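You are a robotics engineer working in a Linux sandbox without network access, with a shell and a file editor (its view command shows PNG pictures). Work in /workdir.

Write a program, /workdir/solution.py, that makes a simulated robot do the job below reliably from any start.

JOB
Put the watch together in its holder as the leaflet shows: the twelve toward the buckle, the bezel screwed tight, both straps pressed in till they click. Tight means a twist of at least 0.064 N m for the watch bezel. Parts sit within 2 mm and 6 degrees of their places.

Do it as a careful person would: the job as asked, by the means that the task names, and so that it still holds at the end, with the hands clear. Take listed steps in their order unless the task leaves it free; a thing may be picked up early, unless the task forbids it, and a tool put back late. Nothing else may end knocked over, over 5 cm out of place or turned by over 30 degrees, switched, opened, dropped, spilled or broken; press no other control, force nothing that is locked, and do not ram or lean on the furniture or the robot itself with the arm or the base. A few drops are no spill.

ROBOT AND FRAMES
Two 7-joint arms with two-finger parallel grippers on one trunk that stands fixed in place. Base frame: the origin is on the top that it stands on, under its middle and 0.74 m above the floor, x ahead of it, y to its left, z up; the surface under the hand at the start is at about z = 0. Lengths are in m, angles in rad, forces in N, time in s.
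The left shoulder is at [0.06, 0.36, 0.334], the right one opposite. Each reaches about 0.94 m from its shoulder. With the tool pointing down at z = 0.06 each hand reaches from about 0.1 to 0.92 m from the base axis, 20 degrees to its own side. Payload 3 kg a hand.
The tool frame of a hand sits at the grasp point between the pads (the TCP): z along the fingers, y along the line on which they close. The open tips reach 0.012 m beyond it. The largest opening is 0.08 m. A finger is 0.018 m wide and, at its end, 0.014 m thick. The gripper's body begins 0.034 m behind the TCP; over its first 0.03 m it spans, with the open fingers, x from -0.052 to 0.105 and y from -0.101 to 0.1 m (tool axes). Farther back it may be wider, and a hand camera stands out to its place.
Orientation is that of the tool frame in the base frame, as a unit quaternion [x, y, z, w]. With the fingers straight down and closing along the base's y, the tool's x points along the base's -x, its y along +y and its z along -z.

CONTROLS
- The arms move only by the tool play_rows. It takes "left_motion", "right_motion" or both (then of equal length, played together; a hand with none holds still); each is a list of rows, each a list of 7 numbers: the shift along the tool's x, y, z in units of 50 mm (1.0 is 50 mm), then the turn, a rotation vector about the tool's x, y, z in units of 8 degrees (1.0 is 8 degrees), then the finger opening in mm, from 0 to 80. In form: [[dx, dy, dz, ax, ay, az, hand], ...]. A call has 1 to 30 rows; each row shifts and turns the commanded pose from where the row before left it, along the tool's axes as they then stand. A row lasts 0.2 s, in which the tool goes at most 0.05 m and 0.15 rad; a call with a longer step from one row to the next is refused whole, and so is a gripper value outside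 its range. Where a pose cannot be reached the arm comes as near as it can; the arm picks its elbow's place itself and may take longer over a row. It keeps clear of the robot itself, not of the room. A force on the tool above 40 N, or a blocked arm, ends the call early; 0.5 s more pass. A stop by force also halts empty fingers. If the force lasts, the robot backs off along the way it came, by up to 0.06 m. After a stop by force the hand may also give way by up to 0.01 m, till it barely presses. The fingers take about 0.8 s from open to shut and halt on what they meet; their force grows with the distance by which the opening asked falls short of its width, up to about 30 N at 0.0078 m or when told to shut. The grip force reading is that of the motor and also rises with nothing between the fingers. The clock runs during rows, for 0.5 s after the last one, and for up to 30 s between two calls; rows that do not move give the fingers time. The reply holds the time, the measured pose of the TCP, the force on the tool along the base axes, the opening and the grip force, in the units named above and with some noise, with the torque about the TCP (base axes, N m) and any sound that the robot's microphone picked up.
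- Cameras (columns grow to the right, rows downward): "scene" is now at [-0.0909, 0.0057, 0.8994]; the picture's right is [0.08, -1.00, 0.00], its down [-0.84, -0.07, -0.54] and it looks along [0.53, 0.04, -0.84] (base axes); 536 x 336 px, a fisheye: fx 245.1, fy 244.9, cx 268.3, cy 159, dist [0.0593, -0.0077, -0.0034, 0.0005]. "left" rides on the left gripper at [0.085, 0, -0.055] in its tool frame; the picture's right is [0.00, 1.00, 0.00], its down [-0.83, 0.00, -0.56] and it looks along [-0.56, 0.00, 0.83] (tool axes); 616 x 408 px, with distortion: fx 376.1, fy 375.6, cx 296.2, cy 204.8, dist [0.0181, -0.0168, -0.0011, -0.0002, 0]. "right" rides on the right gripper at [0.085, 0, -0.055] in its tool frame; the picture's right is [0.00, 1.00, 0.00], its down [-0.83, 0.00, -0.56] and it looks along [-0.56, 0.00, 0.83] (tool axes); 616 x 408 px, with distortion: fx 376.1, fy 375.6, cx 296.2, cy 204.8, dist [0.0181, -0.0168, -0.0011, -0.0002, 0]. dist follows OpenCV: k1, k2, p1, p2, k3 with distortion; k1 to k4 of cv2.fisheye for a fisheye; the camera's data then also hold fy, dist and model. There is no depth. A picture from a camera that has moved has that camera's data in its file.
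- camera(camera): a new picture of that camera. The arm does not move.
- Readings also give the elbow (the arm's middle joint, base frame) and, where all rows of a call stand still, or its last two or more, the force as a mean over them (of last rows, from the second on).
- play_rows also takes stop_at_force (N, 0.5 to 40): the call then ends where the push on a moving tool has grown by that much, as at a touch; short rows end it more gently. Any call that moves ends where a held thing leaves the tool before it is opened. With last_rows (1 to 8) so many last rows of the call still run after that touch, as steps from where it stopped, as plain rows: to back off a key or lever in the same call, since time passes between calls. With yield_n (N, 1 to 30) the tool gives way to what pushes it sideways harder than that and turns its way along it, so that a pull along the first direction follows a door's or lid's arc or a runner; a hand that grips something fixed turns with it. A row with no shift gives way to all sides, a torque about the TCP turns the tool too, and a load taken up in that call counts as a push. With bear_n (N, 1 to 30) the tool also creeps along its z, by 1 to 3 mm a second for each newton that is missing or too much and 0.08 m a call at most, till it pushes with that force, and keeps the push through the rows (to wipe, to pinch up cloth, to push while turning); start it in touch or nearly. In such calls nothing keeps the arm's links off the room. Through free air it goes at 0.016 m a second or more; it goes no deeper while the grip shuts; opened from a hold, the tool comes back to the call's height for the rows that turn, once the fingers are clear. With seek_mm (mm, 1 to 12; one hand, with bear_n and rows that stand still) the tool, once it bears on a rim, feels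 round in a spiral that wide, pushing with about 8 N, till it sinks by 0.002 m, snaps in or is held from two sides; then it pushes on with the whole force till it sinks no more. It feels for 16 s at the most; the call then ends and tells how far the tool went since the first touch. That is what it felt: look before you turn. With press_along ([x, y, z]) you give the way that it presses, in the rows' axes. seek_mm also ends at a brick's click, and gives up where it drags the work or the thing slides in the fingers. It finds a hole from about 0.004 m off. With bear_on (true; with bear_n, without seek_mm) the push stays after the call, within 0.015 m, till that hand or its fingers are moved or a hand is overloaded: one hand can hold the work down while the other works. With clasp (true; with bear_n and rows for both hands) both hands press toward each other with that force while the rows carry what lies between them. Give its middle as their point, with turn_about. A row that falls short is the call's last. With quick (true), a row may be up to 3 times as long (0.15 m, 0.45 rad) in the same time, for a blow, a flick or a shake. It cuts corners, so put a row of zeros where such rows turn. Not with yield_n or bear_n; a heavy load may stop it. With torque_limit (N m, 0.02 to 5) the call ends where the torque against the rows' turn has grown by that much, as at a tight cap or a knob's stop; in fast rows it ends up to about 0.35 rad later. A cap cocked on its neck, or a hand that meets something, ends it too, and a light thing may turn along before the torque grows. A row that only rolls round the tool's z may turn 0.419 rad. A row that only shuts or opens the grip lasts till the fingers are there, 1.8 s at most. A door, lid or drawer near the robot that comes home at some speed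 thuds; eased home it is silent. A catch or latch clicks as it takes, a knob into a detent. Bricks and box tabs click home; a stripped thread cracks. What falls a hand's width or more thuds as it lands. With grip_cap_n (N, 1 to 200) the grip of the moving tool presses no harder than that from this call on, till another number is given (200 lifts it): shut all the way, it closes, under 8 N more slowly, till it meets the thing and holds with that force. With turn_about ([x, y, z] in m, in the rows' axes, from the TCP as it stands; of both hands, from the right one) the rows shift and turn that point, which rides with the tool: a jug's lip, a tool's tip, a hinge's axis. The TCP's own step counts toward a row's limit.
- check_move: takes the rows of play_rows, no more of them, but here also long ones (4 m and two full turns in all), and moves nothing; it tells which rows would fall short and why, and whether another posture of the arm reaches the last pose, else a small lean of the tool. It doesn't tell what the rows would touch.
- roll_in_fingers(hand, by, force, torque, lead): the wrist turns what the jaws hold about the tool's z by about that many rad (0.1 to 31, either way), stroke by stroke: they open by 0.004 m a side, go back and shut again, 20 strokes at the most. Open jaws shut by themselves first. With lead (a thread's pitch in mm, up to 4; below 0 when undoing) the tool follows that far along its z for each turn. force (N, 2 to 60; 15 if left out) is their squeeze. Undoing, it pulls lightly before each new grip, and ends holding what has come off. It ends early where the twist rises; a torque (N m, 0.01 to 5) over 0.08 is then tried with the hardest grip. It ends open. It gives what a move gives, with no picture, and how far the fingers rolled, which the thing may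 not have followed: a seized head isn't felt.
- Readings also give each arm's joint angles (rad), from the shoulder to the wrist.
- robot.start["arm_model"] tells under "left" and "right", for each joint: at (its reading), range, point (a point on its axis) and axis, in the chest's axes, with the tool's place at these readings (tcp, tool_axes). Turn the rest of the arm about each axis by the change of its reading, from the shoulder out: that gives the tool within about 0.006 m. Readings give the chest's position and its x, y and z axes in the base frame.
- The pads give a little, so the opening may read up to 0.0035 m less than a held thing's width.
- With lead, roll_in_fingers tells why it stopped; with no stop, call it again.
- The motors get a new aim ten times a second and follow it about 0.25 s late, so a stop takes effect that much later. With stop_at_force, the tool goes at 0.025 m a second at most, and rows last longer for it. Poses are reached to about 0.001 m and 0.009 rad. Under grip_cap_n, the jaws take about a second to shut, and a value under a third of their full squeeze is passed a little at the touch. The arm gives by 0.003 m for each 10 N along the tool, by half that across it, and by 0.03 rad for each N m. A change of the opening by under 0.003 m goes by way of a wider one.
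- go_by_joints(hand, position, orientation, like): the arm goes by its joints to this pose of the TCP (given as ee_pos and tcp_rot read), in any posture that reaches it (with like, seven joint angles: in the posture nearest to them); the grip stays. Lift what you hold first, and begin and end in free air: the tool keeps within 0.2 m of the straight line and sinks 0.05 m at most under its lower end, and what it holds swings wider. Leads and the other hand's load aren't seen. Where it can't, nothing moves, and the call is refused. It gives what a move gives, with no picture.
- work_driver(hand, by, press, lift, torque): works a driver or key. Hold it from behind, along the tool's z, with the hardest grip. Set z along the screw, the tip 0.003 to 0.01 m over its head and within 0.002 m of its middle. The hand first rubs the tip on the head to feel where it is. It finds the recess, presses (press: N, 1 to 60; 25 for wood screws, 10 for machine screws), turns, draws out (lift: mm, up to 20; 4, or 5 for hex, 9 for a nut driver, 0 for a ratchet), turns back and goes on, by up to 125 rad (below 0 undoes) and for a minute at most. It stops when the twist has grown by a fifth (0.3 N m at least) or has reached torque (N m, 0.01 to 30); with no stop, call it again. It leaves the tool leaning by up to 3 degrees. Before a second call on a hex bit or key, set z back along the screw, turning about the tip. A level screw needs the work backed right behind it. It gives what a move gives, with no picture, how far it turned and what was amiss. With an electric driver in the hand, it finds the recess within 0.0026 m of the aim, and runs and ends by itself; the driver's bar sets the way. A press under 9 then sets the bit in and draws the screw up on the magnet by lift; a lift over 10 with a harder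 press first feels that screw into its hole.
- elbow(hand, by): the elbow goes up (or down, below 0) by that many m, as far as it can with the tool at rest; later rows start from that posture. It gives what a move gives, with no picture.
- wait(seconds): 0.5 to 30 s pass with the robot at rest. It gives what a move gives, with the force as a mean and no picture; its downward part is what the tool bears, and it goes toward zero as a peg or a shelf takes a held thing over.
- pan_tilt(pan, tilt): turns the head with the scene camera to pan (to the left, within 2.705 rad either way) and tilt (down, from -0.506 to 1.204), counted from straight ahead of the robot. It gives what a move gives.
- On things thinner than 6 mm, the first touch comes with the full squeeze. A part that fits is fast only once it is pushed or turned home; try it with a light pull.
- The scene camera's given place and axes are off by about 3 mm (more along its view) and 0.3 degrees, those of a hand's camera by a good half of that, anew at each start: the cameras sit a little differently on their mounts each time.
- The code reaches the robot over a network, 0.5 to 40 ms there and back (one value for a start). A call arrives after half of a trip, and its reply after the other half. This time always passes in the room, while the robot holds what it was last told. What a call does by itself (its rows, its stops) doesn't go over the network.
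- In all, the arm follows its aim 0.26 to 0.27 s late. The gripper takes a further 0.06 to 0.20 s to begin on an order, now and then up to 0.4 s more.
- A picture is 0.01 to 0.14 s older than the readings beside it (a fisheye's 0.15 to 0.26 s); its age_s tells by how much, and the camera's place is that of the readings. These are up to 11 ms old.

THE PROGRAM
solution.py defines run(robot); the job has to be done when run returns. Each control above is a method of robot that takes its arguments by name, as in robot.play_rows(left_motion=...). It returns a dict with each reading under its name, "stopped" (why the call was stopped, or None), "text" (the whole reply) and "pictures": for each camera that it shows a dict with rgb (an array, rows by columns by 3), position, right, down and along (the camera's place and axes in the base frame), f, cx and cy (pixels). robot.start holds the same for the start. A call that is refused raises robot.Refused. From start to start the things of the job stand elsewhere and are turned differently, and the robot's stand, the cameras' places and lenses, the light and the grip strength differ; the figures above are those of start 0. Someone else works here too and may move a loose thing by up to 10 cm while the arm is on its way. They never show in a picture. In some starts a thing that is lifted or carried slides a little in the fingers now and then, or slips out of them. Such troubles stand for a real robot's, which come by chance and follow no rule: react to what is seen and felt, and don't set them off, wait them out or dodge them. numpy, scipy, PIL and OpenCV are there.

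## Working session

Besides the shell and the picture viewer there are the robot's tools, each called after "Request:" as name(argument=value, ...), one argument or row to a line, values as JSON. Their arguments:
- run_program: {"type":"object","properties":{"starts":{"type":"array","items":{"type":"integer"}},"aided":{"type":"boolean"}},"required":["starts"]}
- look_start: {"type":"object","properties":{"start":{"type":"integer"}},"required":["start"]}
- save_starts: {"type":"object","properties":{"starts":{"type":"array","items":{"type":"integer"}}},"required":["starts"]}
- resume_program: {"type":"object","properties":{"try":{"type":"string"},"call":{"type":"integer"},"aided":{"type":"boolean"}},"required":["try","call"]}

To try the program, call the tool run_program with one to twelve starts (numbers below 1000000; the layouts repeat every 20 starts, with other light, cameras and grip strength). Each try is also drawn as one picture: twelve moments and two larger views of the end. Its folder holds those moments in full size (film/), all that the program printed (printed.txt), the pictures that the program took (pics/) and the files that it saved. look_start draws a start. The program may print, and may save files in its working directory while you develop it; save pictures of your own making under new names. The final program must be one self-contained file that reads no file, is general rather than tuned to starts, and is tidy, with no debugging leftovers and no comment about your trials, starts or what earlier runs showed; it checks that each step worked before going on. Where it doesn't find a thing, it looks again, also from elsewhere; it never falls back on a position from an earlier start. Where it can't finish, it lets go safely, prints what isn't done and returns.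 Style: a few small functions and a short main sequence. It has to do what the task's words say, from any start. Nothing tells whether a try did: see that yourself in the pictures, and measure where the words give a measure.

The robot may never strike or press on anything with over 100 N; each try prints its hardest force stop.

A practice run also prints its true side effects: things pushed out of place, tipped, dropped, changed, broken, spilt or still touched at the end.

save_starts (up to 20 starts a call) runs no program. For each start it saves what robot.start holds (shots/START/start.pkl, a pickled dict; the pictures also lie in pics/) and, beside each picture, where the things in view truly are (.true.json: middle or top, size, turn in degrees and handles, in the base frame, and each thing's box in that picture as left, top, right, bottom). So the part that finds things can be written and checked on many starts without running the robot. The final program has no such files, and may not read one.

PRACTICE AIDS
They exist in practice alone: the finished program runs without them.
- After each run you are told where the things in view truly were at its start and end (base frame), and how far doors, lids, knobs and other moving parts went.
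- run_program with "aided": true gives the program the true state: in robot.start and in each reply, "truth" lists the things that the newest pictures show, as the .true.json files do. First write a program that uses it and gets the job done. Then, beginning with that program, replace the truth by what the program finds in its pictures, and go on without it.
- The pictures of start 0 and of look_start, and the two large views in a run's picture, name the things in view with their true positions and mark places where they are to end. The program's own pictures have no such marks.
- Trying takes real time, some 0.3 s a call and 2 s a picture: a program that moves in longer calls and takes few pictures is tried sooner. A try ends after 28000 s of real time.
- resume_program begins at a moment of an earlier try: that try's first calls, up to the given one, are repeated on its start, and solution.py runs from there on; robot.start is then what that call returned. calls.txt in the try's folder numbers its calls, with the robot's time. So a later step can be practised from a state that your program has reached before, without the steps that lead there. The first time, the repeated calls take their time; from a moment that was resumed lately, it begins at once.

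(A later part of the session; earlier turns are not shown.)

```bash
cd /workdir; cat build.sh; wc -l src/*; cat src/a_head.py src/b_parts.py src/c_view.py
```

```text
#!/bin/sh
cd /workdir
cat src/*.py > solution.py
[ "$1" = final ] || cat dev/harness.py >> solution.py
python -c "import ast;ast.parse(open('solution.py').read())" && wc -l solution.py
   82 src/a_head.py
   89 src/b_parts.py
  122 src/c_view.py
  133 src/d_arm.py
  168 src/e_bench.py
  206 src/f_steps.py
   65 src/g_main.py
  865 total
"""Assembles the watch in its holder: spacer, movement, dial rim, glass, bezel, then both straps."""
from copy import copy
from dataclasses import dataclass
from typing import Callable

import cv2
import numpy as np
from scipy.fft import fft2, ifft2
from scipy.spatial.transform import Rotation

MM = 0.001
DEG = np.pi / 180
UP = np.array([0.0, 0.0, 1.0])
TIP = 12 * MM                                   # the fingertips reach this far beyond the TCP
CLEAR = 0.09                                    # at this height of the TCP the hand passes over everything on the board
HOVER = 0.076                                   # parts are carried just high enough to show the case beneath them
ROOM = 0.33                                     # nearer to its shoulder an arm folds up and moves less truly
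GOOD = 0.65                                     # an outline that scores more is taken as recognised
TIGHT = 0.12                                    # N m on the bezel, well over the 0.064 asked for
STATIONS = np.array([(0.06, 0.0, 0.25), (0.02, 0.12, 0.25), (0.02, -0.12, 0.25), (-0.03, 0.0, 0.3)])   # from the board's middle


class Trouble(Exception):
    """A step cannot go on as planned."""


# ---------------------------------------------------------------- poses (4 x 4 matrices)

def pose(x=0.0, y=0.0, z=0.0, turn=(0.0, 0.0, 0.0)):
    matrix = np.eye(4)
    matrix[:3, :3] = Rotation.from_rotvec(turn).as_matrix()
    matrix[:3, 3] = x, y, z
    return matrix


def spin(angle):
    return pose(turn=angle * UP)


FLIP = pose(turn=(0.0, np.pi, 0.0))             # turns a frame with z up into a tool pointing down
inverse = np.linalg.inv


def place(frame):
    return frame[:3, 3]


def carried(points, frames):
    """Points given in a frame, or in each of a stack of frames, as seen from outside it."""
    return points @ np.swapaxes(frames[..., :3, :3], -1, -2) + frames[..., None, :3, 3]


def apart(one, other):
    return np.linalg.norm(place(one)[:2] - place(other)[:2])


def split(frame):
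    """The tilt (a level rotation vector) and the yaw of a frame whose z points more or less up."""
    axis = np.cross(UP, frame[:3, 2])
    tilt = axis * np.arccos(np.clip(frame[2, 2], -1, 1)) / max(np.linalg.norm(axis), 1e-9)
    level = pose(turn=-tilt) @ frame
    return tilt, np.arctan2(level[1, 0], level[0, 0])


def level(frame):
    return pose(*place(frame)) @ spin(split(frame)[1])


def tool_at(point, yaw, tilt=(0.0, 0.0, 0.0)):
    return pose(*point, turn=tilt) @ spin(yaw) @ FLIP


def at_height(frame, z):
    return pose(z=z - frame[2, 3]) @ frame


def raised(frame, millimetres):
    return pose(z=millimetres * MM) @ frame


def wrap(angle):
    return (angle + np.pi) % (2 * np.pi) - np.pi


# ---------------------------------------------------------------- what the things look like
# An outline is a table of edge points: place, outward normal, height of the wall below it, and the colour
# contrast (inside less outside) that marks it. Lengths are written in mm.

LIGHT = np.array([1.0, 1.0, 1.0])
PALE = np.array([5.0, 1.0, 1.0])
BLUE = np.array([-4.0, -2.0, 6.0])
PINK = np.array([6.0, -6.0, 0.0])
COPPER = np.array([10.0, -2.0, -5.0])
LEATHER = np.array([8.0, -6.0, 0.0])
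GREEN = np.array([-13.0, 11.0, 0.0])
GLASSY = np.array([-6.0, -6.0, 16.0])


def edge_table(points, normals, wall, contrast):
    count = len(points)
    normals = np.broadcast_to(normals / np.linalg.norm(normals, axis=-1, keepdims=True), (count, 3))
    return np.column_stack([points * MM, normals, np.full(count, wall * MM), np.tile(contrast, (count, 1))])


def circle(radius, centre, contrast, wall=0.0, hole=False, arc=(0, 360), count=48):
    angles = (arc[0] + (arc[1] - arc[0]) * (np.arange(count) + 0.5) / count) * DEG
    outward = np.column_stack([np.cos(angles), np.sin(angles), np.zeros(count)])
    return edge_table(centre + radius * outward, -outward if hole else outward, wall, contrast)


def line(start, end, outward, contrast, wall=0.0, count=8):
    return edge_table(np.linspace(start, end, count), np.array(outward), wall, contrast)


def flat_top(x, y, z):
    xs, ys = (np.linspace(low, high, int((high - low) / 4) + 1) for low, high in (x, y))
    return MM * np.array([(u, v, z) for u in xs for v in ys])


def mirrored(*edges, axis=1):
    edges = np.vstack(edges)
    image = edges.copy()
    image[:, [axis, axis + 3]] *= -1
    return np.vstack([edges, image])


# In the tool frame.
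OPEN_PADS = mirrored(line((8.2, 41.5, 10.8), (8.2, 48, 10.8), (0, 0, 1), -LIGHT, count=10),
                     line((8.2, 49.55, -3.5), (8.2, 49.55, 9), (0, 1, 0), -LIGHT, count=16),
                     line((7.2, 48.3, -4.7), (-2.8, 48.3, -4.7), (0, 1, 0), -LIGHT, count=12))
FINGER_HULL = MM * np.array([(10, -0.5, 12), (10, 15, 12), (-10, -0.5, 12), (-10, -0.5, -6), (13, 30, -22), (-12, 12, -22)])
BODY = MM * np.array([(-52, -30, -34), (-52, 30, -34), (105, 0, -34), (0, -100, -34), (0, 100, -34)])

# Around the middle of the board.
LEAFLET = (0.54, 128)                           # it stands no nearer than this: mm ahead for each mm up, and at its foot
MAT = mirrored(mirrored(line((5, 103, 0), (195, 103, 0), (0, 1, 0), GREEN, count=20),
                        line((203, 5, 0), (203, 95, 0), (1, 0, 0), GREEN, count=10)), axis=0)

# In the case's frame: the middle of its mouth, x toward the twelve, the crown at -y.
LUGS = mirrored(mirrored(line((23, 14, -7), (29.5, 14, -7), (0, 1, 0), LIGHT),
                         line((30.1, 11.8, -6), (30.1, 13, -6), (1, 0, 0), LIGHT, wall=0.8, count=2),
                         line((29, 1, -9.9), (29, 9, -9.9), (1, 0, 0), LIGHT, wall=1.7, count=4)), axis=0)
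PEGS = mirrored(mirrored(circle(2.7, (19.8, 17.7, -7), LIGHT, arc=(0, 180), count=5)), axis=0)
CROWN = mirrored(line((0.5, -27, -7.3), (2.2, -27, -7.3), (0, -1, 0), LIGHT, count=4),
                 line((3.2, -25, -7.3), (3.2, -26.3, -7.3), (1, 0, 0), LIGHT, count=2), axis=0)
CASE = np.vstack([LUGS, PEGS, CROWN])
HEAD = circle(23, (0, 0, 2), LIGHT)[:, :3]      # the bezel's top, which hides some of the above
FLOOR = -33 * MM                                # the mat
HOLDER = np.vstack([flat_top((-31, 32), (-23, 25), -12), flat_top((-123, 99), (-6.5, 6.5), -10),
                    CASE[:, :3], circle(21, (0, 0, 0), LIGHT)[:, :3]])

# In each part's own frame: the middle of its underside; for a strap, under its rolled end with x along it.
SPACER = np.vstack([circle(18.1, (0, 0, 3.5), PALE, wall=3.5), circle(14, (0, 0, 3.5), PALE, wall=3.5, hole=True)])
FLOWER = np.vstack([circle(3.7, (-8, 0, 4.7), PINK, count=24)]
                   + [circle(1.6, (x, y, 4.8), -LIGHT, count=6) for x, y in ((-8.9, 5.3), (-8.6, -5.4), (-4.4, -4.3))])
DIAL = np.vstack([circle(18.2, (0, 0, 4.7), PALE, wall=1.2, count=40), FLOWER])
RIM = np.vstack([circle(18.1, (0, 0, 1.5), BLUE, wall=1.8), circle(15.6, (0, 0, 1.5), BLUE, wall=1.8, hole=True)])
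GLASS = circle(18, (0, 0, 1.6), GLASSY, wall=2.2, count=72)
BEZEL = np.vstack([circle(23.2, (0, 0, 7), COPPER, wall=7), circle(17, (0, 0, 7), COPPER, wall=3, hole=True)])
STRAP_ROOT = mirrored(line((0.35, 1, 3.6), (0.35, 9, 3.6), (-1, 0, 0), LEATHER, wall=2.8, count=6),
                      line((5, 10.9, 2.5), (50, 9.85, 2.5), (0, 1, 0), LEATHER, wall=2.5, count=16))
BUCKLE_STRAP = np.vstack([STRAP_ROOT, mirrored(line((74.2, 2.5, 2.7), (74.2, 8, 2.7), (1, 0, 0), LEATHER, count=5),
                                               line((77, 9.1, 1.5), (86, 9.1, 1.5), (0, -1, 0), LIGHT, count=5),
                                               line((77, 11.8, 1.5), (86, 11.8, 1.5), (0, 1, 0), LIGHT, count=5),
                                               line((89.3, 2, 1.5), (89.3, 8, 1.5), (1, 0, 0), LIGHT, count=3))])
LONG_STRAP = np.vstack([STRAP_ROOT, mirrored(line((76, 9.5, 2.6), (94, 9.15, 2.6), (0, 1, 0), LEATHER, wall=2.5, count=10),
                                             line((96.5, 8.7, 2.5), (104.5, 3.6, 2.5), (2, 3, 0), LEATHER, wall=2.5))])

# What shows of the spacer and the dial against the copper, once they are in the case.
SPACER_INSET = circle(14, (0, 0, 3.5), 1.5 * BLUE, wall=4, hole=True)
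DIAL_INSET = np.vstack([circle(17.5, (0, 0, 5.3), 1.5 * BLUE, count=24), FLOWER])


# ---------------------------------------------------------------- seeing

class View:
    """A picture with its camera; colours are kept as logarithms, so that contrasts do not depend on the light."""

    def __init__(self, picture):
        self.picture = picture
        self.frame = np.eye(4)
        self.frame[:3] = np.column_stack([picture[key] for key in ('right', 'down', 'along', 'position')])
        self.colour = np.log(cv2.GaussianBlur(picture['rgb'].astype(np.float32), (0, 0), 0.7) + 8)
        self.clear = np.ones(self.colour.shape[:2], np.float32)

    def pixels(self, points):
        x, y, z = np.moveaxis((points - place(self.frame)) @ self.frame[:3, :3], -1, 0)
        x, y, k = x / np.maximum(z, MM), y / np.maximum(z, MM), self.picture['dist']
        square = x * x + y * y
        if self.picture['model'] == 'fisheye':
            angle = np.arctan(np.sqrt(square))
            gain = angle * np.polyval([*k[3::-1], 1], angle ** 2) / np.sqrt(square + 1e-12)
            x, y = x * gain, y * gain
        else:
            gain = np.polyval([k[4], k[1], k[0], 1], np.minimum(square, 2))
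            x, y = (x * gain + 2 * k[2] * x * y + k[3] * (square + 2 * x * x),
                    y * gain + 2 * k[3] * x * y + k[2] * (square + 2 * y * y))
        u, v = self.picture['f'] * x + self.picture['cx'], self.picture['fy'] * y + self.picture['cy']
        return np.stack([u, v], -1).astype(np.float32)

    def sample(self, points):
        return cv2.remap(self.colour, self.pixels(points), None, cv2.INTER_LINEAR, borderMode=cv2.BORDER_REPLICATE)

    def sees(self, points):
        return cv2.remap(self.clear, self.pixels(points), None, cv2.INTER_LINEAR, borderValue=0) > 0.99

    def seen_from(self, frame):
        """The same picture, taken by a camera at another frame."""
        view = copy(self)
        view.frame = frame
        return view

    def without(self, points):
        """The same picture, blind to all that lies within the hull of these points."""
        view = copy(self)
        view.clear = cv2.fillConvexPoly(self.clear.copy(), cv2.convexHull(self.pixels(points).astype(np.int32)), 0)
        return view

    def agreement(self, edges, frames, reach):
        """For each frame, how well each edge point shows its contrast (-1 to 1); the first frame decides which are in view."""
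        points, normals, wall, contrast = edges[:, :3], edges[:, 3:6], edges[:, 6], edges[:, 7:]
        camera = place(inverse(frames[0]) @ self.frame)
        feet = points - np.outer(wall * (np.sum((camera - points) * normals, axis=1) > 0), UP)
        shown = self.sees(carried(points, frames[:1]))[0]
        if not shown.any():
            return np.zeros((len(frames), 0))
        reach = max(reach, np.linalg.norm(camera) / self.picture['f'])
        inside, outside = (self.sample(carried(spots[shown], frames)) for spots in (points - reach * normals, feet + reach * normals))
        return np.tanh(np.sum((inside - outside) * contrast[shown], axis=-1))

    def slopes(self, ground, contrast):
        """Over a level grid of points, the way a contrast rises (as complex numbers); strong and weak edges count nearly alike."""
        tone = cv2.GaussianBlur(self.sample(ground) @ np.float32(contrast), (0, 0), 0.7)
        slope = 2.5 * (np.gradient(tone, axis=0) + 1j * np.gradient(tone, axis=1))
        return slope / np.hypot(1, np.abs(slope)) * self.sees(ground)


def score(edges, views, frames, reach=0.8 * MM):
    found = np.hstack([view.agreement(edges, frames, reach) for view in views])
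    return found.sum(axis=1) / max(found.shape[1], 0.6 * len(edges))


def within(shift, turn):
    return np.r_[np.broadcast_to(shift, 3) * MM, np.broadcast_to(turn, 3) * DEG]


def fit(edges, views, guess, spread, pivot=None, rounds=30, count=240):
    """The frame near the guess at which the edges match the views best, and its score.

    It evolves a cloud of trial frames; spread is the guess's uncertainty along and about the pivot's axes."""
    pivot = guess @ pose(*edges[:, :3].mean(axis=0)) if pivot is None else pivot
    random = np.random.default_rng(0)
    mean, cloud = np.zeros(6), np.eye(6)

    def frames(trials):
        moves = np.tile(np.eye(4), (len(trials), 1, 1))
        moves[:, :3, 3] = trials[:, :3] * spread[:3]
        moves[:, :3, :3] = Rotation.from_rotvec(trials[:, 3:] * spread[3:]).as_matrix()
        return pivot @ moves @ (inverse(pivot) @ guess)

    for reach in np.geomspace(1.5 * MM, 0.3 * MM, rounds):
        trials = np.vstack([mean, random.multivariate_normal(mean, cloud, count)])
        merit = score(edges, views, frames(trials), reach) - 0.003 * np.sum(trials ** 2, axis=1)
        best = trials[np.argsort(-merit)[:count // 10]]
        cloud = 0.5 * cloud + 0.5 * (best - mean).T @ (best - mean) / len(best)
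        mean = best.mean(axis=0)
    return frames(mean[None])[0], score(edges, views, frames(mean[None]))[0]


def stencil(edges, yaw, shape, cell):
    """The inward normals (as complex numbers) of an outline turned by yaw, drawn around the corner of a grid."""
    points, normals = ((edges[:, first] + 1j * edges[:, first + 1]) * np.exp(1j * yaw) for first in (0, 3))
    image = np.zeros(shape, np.complex64)
    np.add.at(image, (np.rint(points.real / cell).astype(int), np.rint(points.imag / cell).astype(int)), -normals)
    return image


def candidates(edges, views, centre, yaws, cell=1.5 * MM, count=5):
    """The level frames around the centre at which the outline matches the views best."""
    steps = np.arange(-200, 200) * cell
    grounds = [np.stack(np.broadcast_arrays(centre[0] + steps[:, None], centre[1] + steps, height), -1)
               for height in np.arange(2, 48, 6) * MM]
    groups = [edges[(edges[:, 7:] == contrast).all(axis=1)] for contrast in np.unique(edges[:, 7:], axis=0)]
    slopes = [fft2([sum(view.slopes(ground, group[0, 7:]) for view in views) for ground in grounds]) for group in groups]
    match = np.array([ifft2(sum(slope * fft2(stencil(group, yaw, slope.shape[1:], cell)).conj()
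                                for slope, group in zip(slopes, groups))).real.copy() for yaw in yaws])
    best, frames = match.max(axis=(0, 1)), []
    for _ in range(count):
        i, j = np.unravel_index(best.argmax(), best.shape)
        turn, level = np.unravel_index(match[:, :, i, j].argmax(), match.shape[:2])
        frames.append(pose(*grounds[level][i, j] - edges[:, 2].mean() * UP) @ spin(yaws[turn]))
        best[max(i - 10, 0):i + 10, max(j - 10, 0):j + 10] = 0
    return frames
```

```bash
cd /workdir; cat src/d_arm.py src/e_bench.py
```

```text
# ---------------------------------------------------------------- the arms

class Arm:
    def __init__(self, robot, side):
        self.robot, self.side = robot, side
        self.sign = 1 if side == 'right' else -1
        self.shoulder = np.array([0.06, -0.36 * self.sign])
        self.reply = robot.start
        self.width = 80.0               # mm, the opening asked for
        self.load = None                # the part that it carries
        self.clicks = 0                 # heard so far
        self.mount, self.trust = None, -1.0
        self.calibrate(View(robot.start['pictures'][side]))

    def read(self, name):
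        return self.reply[f'{self.side}_{name}']

    def tool(self):
        return pose(*self.read('ee_pos'), turn=Rotation.from_quat(self.read('tcp_rot')).as_rotvec())

    def calibrate(self, view):
        """Finds how the camera sits on the hand, from where it sees the wide open fingers."""
        tool, quality = fit(OPEN_PADS, [view], self.tool(), within(2.5, 0.2), pivot=self.tool(), rounds=40)
        if quality > self.trust:
            self.mount, self.trust = inverse(tool) @ view.frame, quality

    def look(self):
        view = View(self.robot.camera(camera=self.side)['pictures'][self.side])
        if self.trust < 0.85 and self.width == 80:
            self.calibrate(view)
        finger = FINGER_HULL + [0, self.read('opening') / 2, 0]
        return view.seen_from(self.mount).without(finger).without(finger * [1, -1, 1]).seen_from(self.tool() @ self.mount)

    def room(self, route):
        return min(ROOM, *(np.linalg.norm(place(tool)[:2] - self.shoulder) for tool in route))

    def bearing(self, point):
        dx, dy = point[:2] - self.shoulder
        return np.arctan2(dy, dx)

    def state(self, tool):
        """Place, tilt and yaw of a tool pose, the yaw counted within the travel of the wrist."""
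        tilt, yaw = split(tool @ FLIP)
        middle = self.sign * 125 * DEG
        return np.r_[place(tool), tilt, middle + wrap(yaw - middle)]

    def strain(self, tool):
        """How far the wrist is from its easiest turn."""
        return abs(self.state(tool)[6] - self.sign * 90 * DEG)

    def rows(self, goals, step, turn=0.12):
        rows, here = [], self.tool()
        for goal in goals:
            start, end = self.state(here), self.state(goal)
            change = end - start
            count = max(np.linalg.norm(change[:3]) / step, np.linalg.norm(change[3:]) / turn, 1)
            for state in np.linspace(start, end, int(np.ceil(count)) + 1)[1:]:
                there = tool_at(state[:3], state[6], state[3:6])
                move = inverse(here) @ there
                roll = Rotation.from_matrix(move[:3, :3]).as_rotvec()
                rows.append(np.r_[place(move) / (50 * MM), roll / (8 * DEG), self.width].tolist())
                here = there
        return rows

    def reaches(self, *goals):
        rows = self.rows(goals, step=0.15, turn=0.6)
        return 'every row is in reach' in self.robot.check_move(**{f'{self.side}_motion': rows})['text']

    def play(self, rows, rest=1, **options):
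        """Plays the rows and some still ones; tells why they were stopped, if they were."""
        rows = rows + [[0.0] * 6 + [self.width]] * rest
        for first in range(0, len(rows), 30):
            self.reply = self.robot.play_rows(**{f'{self.side}_motion': rows[first:first + 30]}, **options)
            self.clicks += 'snap' in str(self.reply.get('heard'))
            if self.reply['stopped']:
                break
        if self.load and ('left the tool' in str(self.reply['stopped']) or self.read('opening') < 10 * MM):
            self.let_go()
            raise Trouble('it slipped out of the fingers')
        return self.reply['stopped']

    def move(self, *goals, step=0.04):
        stopped = self.play(self.rows(goals, min(step, 0.015) if self.load else step))
        if stopped or np.linalg.norm(place(self.tool()) - place(goals[-1])) > 12 * MM:
            raise Trouble(f'the {self.side} hand did not get where it should ({stopped})')

    def feel(self, goal, force=3.0, step=3 * MM):
        """Goes slowly to the goal; tells whether something was touched on the way."""
        return bool(self.play(self.rows([goal], step), stop_at_force=force))

    def settle(self, goal, tolerance, tries=12):
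        """Small corrections till the TCP is within so many mm of the goal along each of its axes."""
        for _ in range(tries):
            error = place(inverse(self.tool()) @ goal)
            off = np.abs(error) > np.multiply(tolerance, MM)
            if not off.any():
                break
            shift = off * np.sign(error) * np.maximum(0.7 * np.abs(error), 0.3 * MM)
            self.move(self.tool() @ pose(*shift))

    def rise(self, height=CLEAR):
        if self.tool()[2, 3] < height - 5 * MM:
            self.move(at_height(self.tool(), height), step=0.015)

    def grip(self, width, rest=1, **options):
        self.width = float(width)
        self.play([], rest, **options)

    def let_go(self):
        part, self.load = self.load, None
        part.frame = self.tool() @ part.held
        self.grip(part.width + 12)

    def swing(self, tool, like):
        self.reply = self.robot.go_by_joints(
            hand=self.side, position=place(tool).tolist(),
            orientation=Rotation.from_matrix(tool[:3, :3]).as_quat().tolist(), like=[float(q) for q in like])
        if self.reply['stopped']:
            raise Trouble(f'the {self.side} arm was stopped ({self.reply["stopped"]})')

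    def park(self, facing=None):
        """Up and out of the way, with the narrow side of the shoulder toward the given point."""
        if self.tool()[2, 3] < 0.3:
            self.move(at_height(self.tool(), 0.36))
        turn = 0.0 if facing is None else self.sign * self.bearing(facing)
        self.swing(tool_at((0.40, -0.42 * self.sign, 0.58), 0.0), [turn, -0.6, -turn, 2.0, 0.0, 1.7, 0.0])

    def come(self, point):
        """From the parking place to high above the point."""
        turn = self.sign * self.bearing(point)
        self.swing(tool_at((*point[:2], 0.34), self.sign * 90 * DEG), [turn, -0.2, 0.0, 2.3, 0.0, 1.0, turn - 90 * DEG])


# ---------------------------------------------------------------- finding things

@dataclass(eq=False)
class Thing:
    name: str
    outline: np.ndarray
    inset: np.ndarray = None            # what shows of it in its seat
    seat: np.ndarray = None             # its place in the case's frame
    mount: Callable = None              # puts it there from the hand
    check: Callable = None              # tells whether it is there
    mend: Callable = None               # sets it right without lifting it ...
    leeway: float = 0.0                 # ... if it lies within so many mm of its seat
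    round: bool = False                 # it looks the same however it is turned
    grip: tuple = (0.0, 0.0, -4.0)      # where the fingertips hold it, mm in its own frame
    width: float = 36.0                 # mm between the fingers
    squeeze: float = 12.0               # N
    turns: tuple = tuple(range(0, 360, 15))     # of the hand on it, degrees
    frame: np.ndarray = None            # where it was last
    home: np.ndarray = None             # where it was seen first, in the case's frame
    held: np.ndarray = None             # how it lies in the tool's frame
    fast: bool = False                  # it was felt to be screwed or clicked home

    def points(self, frame):
        return carried(self.outline[:, :3], frame)

    def shows(self, view, leeway):
        """Whether one view bears out that the thing still is where it was, within so many mm."""
        frame, quality = fit(self.outline, [view], self.frame, within((1, 1, 0), (0, 0, 0 if self.round else 1)), rounds=16)
        return quality > 0.4 and apart(frame, self.frame) < leeway * MM


class Bench:
    """The board with the case and the loose parts, one arm at work and the other one parked."""

    def __init__(self, robot, parts):
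        self.robot, self.parts = robot, parts
        self.arm, self.idle = Arm(robot, 'right'), Arm(robot, 'left')
        self.case = Thing('case', CASE)
        self.middle = None
        self.views = []                 # the latest pictures
        self.bumps = []                 # points at which the fingertips met something unforeseen

    def seat(self, part):
        return self.case.frame @ part.seat

    def obstacles(self, part):
        """Points on top of all that may be in the way of the fingers: the holder, the stands and the other parts."""
        stands = [carried(other.outline[:, :3] * (1, 1, 0), self.case.frame @ other.home) for other in self.parts if other.home is not None]
        others = [other.points(other.frame) for other in self.parts if other is not part and other.frame is not None]
        return np.vstack([carried(HOLDER, self.case.frame), *stands, *others, *self.bumps])

    def find_board(self):
        for pan, tilt in ((0.15, 1.15), (-0.3, 1.0), (0.6, 1.0), (0.0, 0.7)):
            self.robot.pan_tilt(pan=pan, tilt=tilt)
            views = [View(self.robot.camera(camera='scene')['pictures']['scene'])]
            frame = candidates(MAT, views, (0.35, 0.0), np.arange(0, 180, 10) * DEG, cell=4 * MM)[0]
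            if score(MAT, views, frame[None], reach=6 * MM)[0] > 0.3:
                self.middle = place(at_height(frame, 0.0))
                return
        raise Trouble('the board is not in sight')

    def prepare(self):
        """Parks the arms, finds the board and takes stock of what lies on it."""
        self.arm.park()
        self.idle.park()
        self.find_board()
        self.arm.come(self.middle + STATIONS[0])
        views = self.survey(STATIONS[0])
        self.case.frame = next(iter(self.search(self.case, views)), None)
        near = self.view_case()
        self.case.frame = max(self.case.frame, self.case.frame @ spin(np.pi), key=lambda frame: score(CROWN, near, frame[None])[0])
        for part in sorted(self.parts, key=lambda part: part.outline is GLASS):
            for frame in self.search(part, views)[:1]:
                part.frame, part.home = frame, inverse(self.case.frame) @ frame

    def choose(self, routes):
        """The first of routes(arm), lists of tool poses, that an arm can follow. The arms change over if the idle one does better."""
        arms = [self.arm] if self.arm.load else [self.arm, self.idle]
        for arm in sorted(arms, key=lambda arm: -arm.room(routes(arm)[0])):
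            options = routes(arm)
            if arm is self.idle:
                self.arm.park(facing=self.middle)
                self.arm, self.idle = self.idle, self.arm
                arm.come(self.middle + STATIONS[0])
            if arm.reaches(*options[0]):
                return options[0]
            self.idle.park(facing=place(options[0][0]))
            for route in options:
                if arm.reaches(*route):
                    return route
        raise Trouble('it is out of reach')

    def pictures(self, routes):
        self.arm.rise()
        self.views = []
        for tool in self.choose(routes):
            self.arm.move(tool)
            self.views.append(self.arm.look())
        return self.views

    def survey(self, station):
        """Two views from above that take in the whole board."""
        self.arm.rise(0.2)
        return self.pictures(lambda arm: [[tool_at(self.middle + station, arm.sign * yaw * DEG) @ pose(y=y) for y in (-0.06, 0.06)]
                                          for yaw in (180, 135, 90)])

    def close_up(self, thing, frame):
        """Two near views of a thing, with the hand clear of the leaflet behind the board and whatever it holds kept level."""
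        x, y, z = np.minimum(thing.points(frame).mean(axis=0), (1, 1, 0.04))

        def routes(arm):
            attitude = pose(*-place(arm.tool())) @ arm.tool() if arm.load else tool_at((0, 0, 0), arm.sign * 90 * DEG)
            centres = [pose(min(x + out, self.middle[0] + 0.025), y, z) @ spin(arm.sign * turn * DEG) @ attitude
                       for turn in (0, 45, -45, 90, -90) for out in (0.0, 0.03, 0.06)]
            return [[at_height(centre @ pose(-0.02, side, z - CLEAR), CLEAR) for side in (-0.05, 0.05)] for centre in centres]
        return self.pictures(routes)

    def search(self, thing, views):
        """Where the thing may be, the best match first. The case's mouth looks like a ring and any pale disc like the glass."""
        taken = [self.case.frame] if thing.mount is drop_in else []
        if thing.outline is GLASS:
            taken += [self.case.frame @ part.home for part in self.parts if part is not thing and part.home is not None]
        yaws = [split(self.case.frame)[1]] if thing.round else np.arange(0, 360, 10) * DEG
        if thing is self.case and thing.frame is not None:
            yaws = split(thing.frame)[1] + np.arange(-60, 61, 10) * DEG
        fits = [fit(thing.outline, views, guess, within((2, 2, 4), (8, 8, 0 if thing.round else 6)), rounds=16, count=120)
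                for guess in candidates(thing.outline, views, self.middle, yaws, count=8)]
        return [frame for frame, quality in sorted(fits, key=lambda found: -found[1])
                if quality > 0.35 and all(apart(frame, other) > 12 * MM for other in taken)]

    def confirm(self, thing, guess):
        """Looks closely whether the thing is there, and if so notes its exact frame."""
        views = self.close_up(thing, guess)
        upright = thing is self.case
        if upright:
            guess = level(guess)
            views = [view.without(carried(HEAD, guess)) for view in views]
        for shift, turn in ((2.5, 4), (7, 15)):
            tilt = 0 if upright else turn
            frame, quality = fit(thing.outline, views, guess, within(shift, (tilt, tilt, 0 if thing.round else turn)))
            if quality > GOOD:
                thing.frame = frame
                return True
        return False

    def guesses(self, thing):
        """Where to look for a thing: where it was, then round about there, then from one station after the other."""
        if thing.frame is not None:
            yield thing.frame
            yield from self.search(thing, self.views)[:2]
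        for station in STATIONS:
            yield from self.search(thing, self.survey(station))[:2]

    def locate(self, thing):
        tried = []
        for guess in self.guesses(thing):
            if all(np.linalg.norm(place(guess) - place(other)) > 5 * MM for other in tried):
                tried.append(guess)
                if self.confirm(thing, guess):
                    return True
        return False

    def view_case(self):
        if not self.locate(self.case):
            raise Trouble('the case is not in sight')
        return self.views
```

```bash
cd /workdir; cat src/f_steps.py src/g_main.py; cat dev/harness.py; cat dev/exp_resume.py dev/exp_seek.py
```

```text
# ---------------------------------------------------------------- picking up and carrying

def tips_at(tool, height):
    """The tool moved up or down till the lowest corner of its fingertips is at this height."""
    lowest = carried(np.array([(9 * MM, 0, TIP), (-9 * MM, 0, TIP)]), tool)[:, 2].min()
    return pose(z=height - lowest) @ tool


def clash(bench, tool, opening, obstacles):
    """By how many mm the open fingers would reach into the obstacles, or the gripper's body among them or into the leaflet."""
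    x, y, z = carried(obstacles, inverse(tool)).T / MM
    under = (np.abs(x) < 10.5) & (np.abs(np.abs(y) - opening / 2 - 7) < 8.5)
    ahead, _, above = (carried(BODY, tool) - bench.middle).T / MM
    return max(0, *(TIP / MM - z[under]), *(30 - above), *(ahead - np.polyval(LEAFLET, above)))


def grasp_routes(bench, arm, part):
    """Ways to take a part to its seat, the best first. The jaws close level, and share a tilt between picking and placing."""
    ways, obstacles = [], bench.obstacles(part)
    floor = bench.case.frame[2, 3] + FLOOR - 1 * MM
    for lean in (0, 5, 10):
        for turn in part.turns:
            hold = pose(*np.multiply(part.grip, MM)) @ spin(turn * DEG) @ FLIP
            axes = (part.frame @ hold)[:3, :3]
            hold = hold @ pose(turn=(-np.sign(axes[0, 1]) * lean * DEG, -np.arcsin(axes[2, 0]) / 2, 0)) @ pose(z=-TIP)
            pick, put = part.frame @ hold, bench.seat(part) @ hold
            pick = max(pick, tips_at(pick, floor), key=lambda tool: tool[2, 3])
            rank = (round(abs(axes[2, 1]) / 0.35), round(clash(bench, pick, part.width + 14, obstacles) / 3), lean,
                    arm.strain(pick) + arm.strain(put))
            ways.append((rank, [at_height(pick, HOVER), pick, at_height(pick, HOVER), at_height(put, HOVER), put]))
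    return [route for _, route in sorted(ways, key=lambda way: way[0])]


def close_on(arm, part):
    arm.grip(0, grip_cap_n=part.squeeze)
    if abs(arm.read('opening') / MM - part.width) > 2:
        arm.grip(part.width + 14)
        raise Trouble('the fingers did not close on it')


def pick_up(bench, part):
    over, grasp = bench.choose(lambda arm: grasp_routes(bench, arm, part))[:2]
    arm = bench.arm
    arm.width = part.width + 14
    arm.move(over)
    if not part.shows(arm.look(), leeway=2.5):
        raise Trouble('it is no longer there')
    if arm.feel(grasp):
        if arm.tool()[2, 3] > grasp[2, 3] + 7 * MM:
            bench.bumps.append(carried(MM * np.array([(0, side * (arm.width / 2 + 7), 12) for side in (-1, 1)]), arm.tool()))
            raise Trouble('something is in the way of the fingers')
        grasp = at_height(grasp, arm.tool()[2, 3] + 0.5 * MM)
    arm.settle(grasp, (1.0, 0.5, 0.7))
    close_on(arm, part)
    held = inverse(arm.tool()) @ part.frame
    part.held, arm.load = pose(y=-carried(MM * np.array([(*part.grip[:2], 1)]), held)[0, 1]) @ held, part
    if arm.feel(raised(arm.tool(), 10), force=5):
        arm.let_go()
        raise Trouble('it is caught on something')


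def aim(bench, part):
    """Carries the part over its seat; gives the tool pose that seats it, from a fresh look at the case and at the part in the fingers."""
    arm = bench.arm
    arm.rise(HOVER)
    arm.move(at_height(bench.seat(part) @ inverse(part.held), HOVER))
    views = [arm.look()]
    if not bench.case.shows(views[0].without(part.points(arm.tool() @ part.held)).without(carried(HEAD, bench.case.frame)), leeway=1.2):
        views = bench.view_case()
    views = [view.seen_from(arm.mount) for view in views]
    spread = within((2.5, 0.5, 2.5), (1.5, 6, 0 if part.round else 2))
    held, quality = fit(part.outline, views, part.held, spread, pivot=pose(z=0.8 * TIP))
    if quality > max(0.5, score(part.outline, views, part.held[None])[0] + 0.1):
        part.held = held
    return bench.seat(part) @ inverse(part.held)


def approach(arm, tool, tolerance, tries=12):
    arm.move(at_height(tool, max(HOVER, tool[2, 3] + 6 * MM)), raised(tool, 6), step=0.02)
    arm.settle(raised(tool, 6), 1.2)
    arm.move(tool, step=2 * MM)
    arm.settle(tool, tolerance, tries)


def lay_down(arm, frame):
    """Lowers the held part to this frame, or till it touches, and lets it go."""
    tool = frame @ inverse(arm.load.held)
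    arm.rise(HOVER)
    arm.move(at_height(tool, HOVER))
    arm.settle(at_height(tool, HOVER), 1.2)
    arm.feel(tool, force=2.5, step=2 * MM)
    arm.let_go()


# ---------------------------------------------------------------- the parts that lie loose in the case

def drop_in(bench, part):
    """The fingers do not fit into the case, so they let the part go just over its mouth."""
    low = tips_at(aim(bench, part), bench.case.frame[2, 3] + 1.5 * MM)
    approach(bench.arm, raised(low, 3), (0.8, 0.8, 1.5))
    if not bench.arm.feel(low, step=1.5 * MM):
        bench.arm.settle(low, (0.8, 0.8, 1.0))
    bench.arm.let_go()


def over_case(bench, yaw, millimetres):
    return tips_at(tool_at(place(bench.case.frame), yaw * DEG), bench.case.frame[2, 3] + millimetres * MM)


def nudge(bench, part):
    """Draws the fingertips together just over the mouth, to push in a part that hangs on its edge."""
    bench.view_case()
    arm = bench.arm
    for yaw in (45, 135):
        tool = over_case(bench, arm.sign * yaw, 1.2)
        arm.width = 72.0
        approach(arm, raised(tool, 10), 1.0)
        if not arm.feel(tool, step=1.5 * MM):
            arm.settle(tool, (1.0, 1.0, 0.4))
        arm.grip(36, grip_cap_n=3)
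        arm.grip(50)
        arm.rise()


def looks_seated(bench, part):
    views = bench.view_case()
    frame, quality = fit(part.inset, views, bench.seat(part), within(0.7, (0, 0, 0 if part.round else 3)))
    error = inverse(bench.seat(part)) @ frame
    return quality > GOOD and np.linalg.norm(place(error)) < 2 * MM and abs(split(error)[1]) < 4 * DEG


def feels_seated(bench, part):
    """The glass hardly shows, so the shut fingers feel whether its top is level with the mouth."""
    bench.view_case()
    arm = bench.arm
    arm.width = 0.0
    flush = over_case(bench, arm.sign * 90, 0)
    approach(arm, raised(flush, 7), 1.0)
    arm.feel(raised(flush, -3), force=2.5, step=1 * MM)
    top = arm.tool()[2, 3] - flush[2, 3]
    arm.rise()
    arm.grip(60)
    return -0.9 * MM < top < 1.7 * MM


# ---------------------------------------------------------------- the bezel and the straps

def screw_on(bench, part):
    arm, tool = bench.arm, aim(bench, part)
    approach(arm, raised(tool, 7), (0.4, 0.4, 1.0), tries=25)
    arm.play([], rest=10, bear_n=4)
    if arm.tool()[2, 3] > raised(tool, 4.5)[2, 3]:
        raise Trouble('it does not go onto the thread')
    arm.let_go()
    tighten(bench, part)


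def tighten(bench, part):
    """Turns the bezel clockwise, stroke by stroke, till the wrist feels the twist; the light grip slides before the thread can strip."""
    bench.arm.rise(HOVER)
    start, end = bench.choose(lambda arm: [[over_case(bench, arm.sign * middle + yaw, -1) for yaw in (70, -70)] for middle in (90, 120, 150)])
    arm = bench.arm
    arm.width = part.width + 14
    approach(arm, raised(start, 8), 1.0)
    for _ in range(10):
        arm.move(start)
        arm.settle(start, (0.5, 0.4, 0.8))
        close_on(arm, part)
        if arm.play(arm.rows([pose(*place(arm.tool()) - place(end)) @ end], step=MM), torque_limit=TIGHT, bear_n=2):
            arm.play(arm.rows([arm.tool() @ spin(10 * DEG)], step=MM, turn=0.06), rest=2)
            part.fast = abs(arm.read('ft_torque')[2]) > TIGHT
        arm.grip(part.width + 14)
        if part.fast:
            return
    raise Trouble('it does not get tight')


def press_in(bench, part):
    """Presses the rolled end down between the lugs till it clicks. That takes a square hold, so a strap is first laid on its bar."""
    arm, seat = bench.arm, bench.seat(part)
    if apart(part.frame, seat) > 20 * MM or abs(part.held[1, 2]) > np.sin(4 * DEG):
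        return lay_down(arm, seat @ pose(x=8 * MM))
    tool, clicks = seat @ inverse(part.held), arm.clicks
    try:
        arm.grip(0, grip_cap_n=25)
        for across in (0, 0.8, -0.8):
            goal = tool @ pose(y=across * MM)
            arm.move(raised(goal, 5.5), step=2 * MM)
            arm.settle(raised(goal, 5.5), (0.5, 0.3, 0.7), tries=25)
            arm.feel(raised(goal, -3), force=5, step=1.5 * MM)
            if arm.clicks > clicks:
                break
    finally:
        part.fast = arm.clicks > clicks
    arm.let_go()


def is_tight(bench, part):
    return part.fast and looks_seated(bench, part)


def is_clicked(bench, part):
    frame, quality = fit(part.outline, bench.view_case(), bench.seat(part), within(1.0, 2))
    return part.fast and quality > 0.5 and apart(frame, bench.seat(part)) < 4 * MM


# ---------------------------------------------------------------- the job

def watch_parts():
    """The parts in the order of the leaflet."""
    loose = dict(mount=drop_in, mend=nudge, leeway=12)
    strap = dict(mount=press_in, check=is_clicked, grip=(24, 0, -2), width=20, turns=(0, 180))
    lugs = pose(25 * MM, 0, -10 * MM)
    return [
        Thing('spacer ring', SPACER, SPACER_INSET, pose(z=-9 * MM), check=looks_seated, round=True, **loose),
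        Thing('movement', DIAL, DIAL_INSET, pose(z=-9 * MM), check=looks_seated, grip=(0, 0, 1), **loose),
        Thing('dial rim', RIM, RIM, pose(z=-4 * MM), check=looks_seated, round=True, **loose),
        Thing('glass', GLASS, None, pose(z=-2 * MM), check=feels_seated, round=True, **loose),
        Thing('bezel', BEZEL, BEZEL, pose(z=-5 * MM), screw_on, is_tight, tighten, leeway=1.5, round=True, grip=(0, 0, 3.3), width=47),
        Thing('buckle strap', BUCKLE_STRAP, None, lugs, **strap),
        Thing('long strap', LONG_STRAP, None, spin(np.pi) @ lugs, **strap)]


def attempt(bench, part):
    """One go at a part from wherever it is: in the hand, nearly in its seat, or somewhere on the board."""
    def nearly_seated():
        return part.frame is not None and apart(part.frame, bench.seat(part)) < part.leeway * MM

    if not bench.arm.load:
        if nearly_seated() or not bench.locate(part) or nearly_seated():
            part.frame = None
            if part.mend is None:
                raise Trouble('it is not in sight')
            return part.mend(bench, part)
        pick_up(bench, part)
    part.mount(bench, part)


def assemble(bench, part):
    for _ in range(8):
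        try:
            if not part.fast:
                attempt(bench, part)
        except Trouble as trouble:
            print(f'{part.name}: {trouble}')
        bench.arm.rise(HOVER)
        if not bench.arm.load and part.check(bench, part):
            part.frame = bench.seat(part)
            return
    raise Trouble(f'the {part.name} could not be fitted')


def run(robot):
    parts = watch_parts()
    bench, undone = Bench(robot, parts), list(parts)
    try:
        bench.prepare()
        while undone:
            assemble(bench, undone[0])
            undone.pop(0)
        print('The watch is together.')
    except (Trouble, robot.Refused) as trouble:
        print(f'Stopped: {trouble}. Not done: {", ".join(part.name for part in undone)}.')
    try:
        if bench.arm.load:
            lay_down(bench.arm, bench.arm.load.frame)
        bench.arm.park()
    except (Trouble, robot.Refused) as trouble:
        print(f'The hand could not be drawn back: {trouble}.')


# ======== development harness
import pickle as _pickle, time as _time, sys as _sys
np.set_printoptions(suppress=True, linewidth=220, precision=1, sign=' ')
_LOG = open('log.txt', 'w'); _SHOTS = []; _ST = dict(n=0, truth={}, truth_now={}, t=0, pics=0)
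def _log(*a): print(f"[{_ST['n']:3d} {_ST['t']:4.0f}s]", *a, file=_LOG, flush=True)
def _desc(f):
    t, y = split(f if f[2, 2] > 0 else f @ FLIP); return np.r_[place(f) * 1000, t[:2] / DEG, y / DEG]
class _Spy:
    def __init__(s, r): s._r = r; s.start = r.start; s.Refused = r.Refused
    def __getattr__(s, k):
        def call(**kw):
            _ST['n'] += 1
            out = getattr(s._r, k)(**kw)
            _ST['t'] = out.get('t', _ST['t'])
            if out.get('stopped') or out.get('heard') or _ST.get('torque'):
                _ST['torque'] = 'torque grew' in (out.get('stopped') or '')
                side = 'left' if 'left_motion' in kw or kw.get('hand') == 'left' else 'right'
                _log('   ', k, (out.get('stopped') or '').replace('the force on the tool changed by as much as was asked', 'TOUCH').split(';')[0][:90], 'HEARD', out.get('heard'), np.array(out[side + '_ee_pos']) * 1000, out[side + '_force'], out[side + '_ft_torque'], out[side + '_opening'], np.array(out[side + '_joint angles']))
            for t in out.get('truth') or []:
                if 'size' in t and 'leaflet' not in t['name']:
                    v = np.r_[np.array(t['centre']) * 1000, t['yaw'], t['tilt']]
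                    _ST['truth_now'][t['name']] = v
                    if t['name'] not in _ST['truth'] or np.abs(v - _ST['truth'][t['name']]).max() > 1.1:
                        if t['name'] in _ST['truth']: _log('        truth', t['name'], v)
                        _ST['truth'][t['name']] = v
            return out
        return call
def _name(E): return next((k for k, v in globals().items() if v is E and k.isupper()), '?')
_fit = fit
def fit(edges, views, guess, spread, pivot=None, **kw):
    f, q = _fit(edges, views, guess, spread, pivot, **kw)
    if 'count' not in kw:
        d = inverse(guess) @ f
        hand = pivot is not None and edges is not OPEN_PADS
        _log('  fit', _name(edges), 'IN HAND' if hand else _desc(f), f'q={q:.2f}', 'moved', (place(f) - place(guess)) * 1000,
             (guess[:3, :3] @ Rotation.from_matrix(d[:3, :3]).as_rotvec()) / DEG, f'q0={score(edges, views, guess[None])[0]:.2f}')
        _SHOTS.append(dict(fit=_name(edges), views=[v.picture.get('_id') for v in views], guess=guess, frame=f, hand=hand, q=q, n=_ST['n']))
    return f, q
_look = Arm.look
def _look2(self):
    v = _look(self); v.picture['_id'] = len(_SHOTS)
    p = dict(v.picture); p['rgb'] = cv2.imencode('.png', p['rgb'])[1]
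    _SHOTS.append(dict(pic=p, load=self.load and self.load.name, held=self.load and self.load.held, truth=dict(_ST['truth_now']), tool=self.tool(), mount=self.mount, opening=self.read('opening'), side=self.side, n=_ST['n']))
    return v
Arm.look = _look2
def _wrap(owner, name):
    f = owner[name] if isinstance(owner, dict) else getattr(owner, name)
    def g(*a, **k):
        n0 = _ST['n']
        if name not in ('settle', 'feel', 'grip'): _log('>', name, *[x.name for x in a if isinstance(x, Thing)])
        r = f(*a, **k)
        if name in ('settle', 'feel'): _log('   ', name, a[0].side, _ST['n'] - n0, 'calls, err', place(inverse(a[1]) @ a[0].tool()) * 1000, 'at', _desc(a[0].tool()), r or '')
        elif name == 'grip': _log('    grip', a[1], a[0].read('opening'), a[0].read('finger_force'), a[0].read('force'), a[0].read('ft_torque'), a[0].side, np.array(a[0].read('joint angles')))
        elif isinstance(r, (bool, np.bool_)): _log('<', name, r)
        elif name == 'search': _log('<', name, *[_desc(x) for x in r[:2]])
        return r
    if isinstance(owner, dict): owner[name] = g
    else: setattr(owner, name, g)
for _n in ('settle', 'feel', 'grip', 'come'): _wrap(Arm, _n)
for _n in ('survey', 'search'): _wrap(Bench, _n)
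for _n in ('pick_up', 'drop_in', 'nudge', 'looks_seated', 'feels_seated', 'screw_on', 'tighten', 'press_in', 'is_clicked', 'lay_down'): _wrap(globals(), _n)
_run = run
def run(robot):
    t0 = _time.time()
    try: _run(_Spy(robot))
    finally:
        _pickle.dump(_SHOTS, open('shots.pkl', 'wb'))
        print('last seen', *[f'{k}: {v}' for k, v in _ST['truth_now'].items()], sep='\n   ', file=_LOG, flush=True)
        print('calls', _ST['n'], 'robot s', round(_ST['t']), 'real s', round(_time.time() - t0))

# ======== experiment: go on from a resumed moment
_HOMES = [(-165, 5, -18), (-100, 65, -18), (100, 65, -18), (0, 75, -18), (168, 5, -18), (68, 129, -20), (-57.5, 129, -20)]
def _resume(robot, first):
    r = robot.play_rows(left_motion=[[0] * 6 + [80]] * 3, right_motion=[[0] * 6 + [80]] * 3)
    robot.start = dict(r, pictures={s: robot.camera(camera=s)['pictures'][s] for s in ('left', 'right')})
    parts = watch_parts(); bench = Bench(robot, parts)
    for arm in (bench.arm, bench.idle): arm.rise(0.15)
    if bench.idle.tool()[2, 3] < 0.3: bench.idle.park()
    bench.parts = parts[first:]; bench.prepare(); bench.parts = parts
    for i, part in enumerate(parts):
        part.home = pose(*np.array(_HOMES[i]) * MM) @ spin(np.pi * (i == 6))
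        if i < first: part.frame = bench.seat(part)
    return bench, parts
def press_in(bench, part):
    arm, seat = bench.arm, bench.seat(part)
    if apart(part.frame, seat) > 20 * MM or abs(part.held[1, 2]) > np.sin(4 * DEG):
        return lay_down(arm, seat @ pose(x=8 * MM))
    tool, clicks = seat @ inverse(part.held), arm.clicks
    arm.grip(0, grip_cap_n=25)
    goal = tool @ pose(y=(2.0 if 'long' in part.name else -2.0) * MM)
    arm.move(raised(goal, 5.5), step=2 * MM)
    arm.settle(raised(goal, 5.5), (0.5, 0.3, 0.7), tries=25)
    arm.feel(raised(goal, -3), force=5, step=1.5 * MM)
    if arm.clicks == clicks:
        arm.play([], rest=3, bear_n=6, seek_mm=3); _log(arm.reply['stopped'], place(inverse(tool) @ arm.tool()) * 1000)
    part.fast = arm.clicks > clicks
    arm.let_go()
_wrap(globals(), 'press_in')
def _run(robot):
    bench, parts = _resume(robot, 5)
    for part in parts[5:]: assemble(bench, part)
    bench.arm.park()
```

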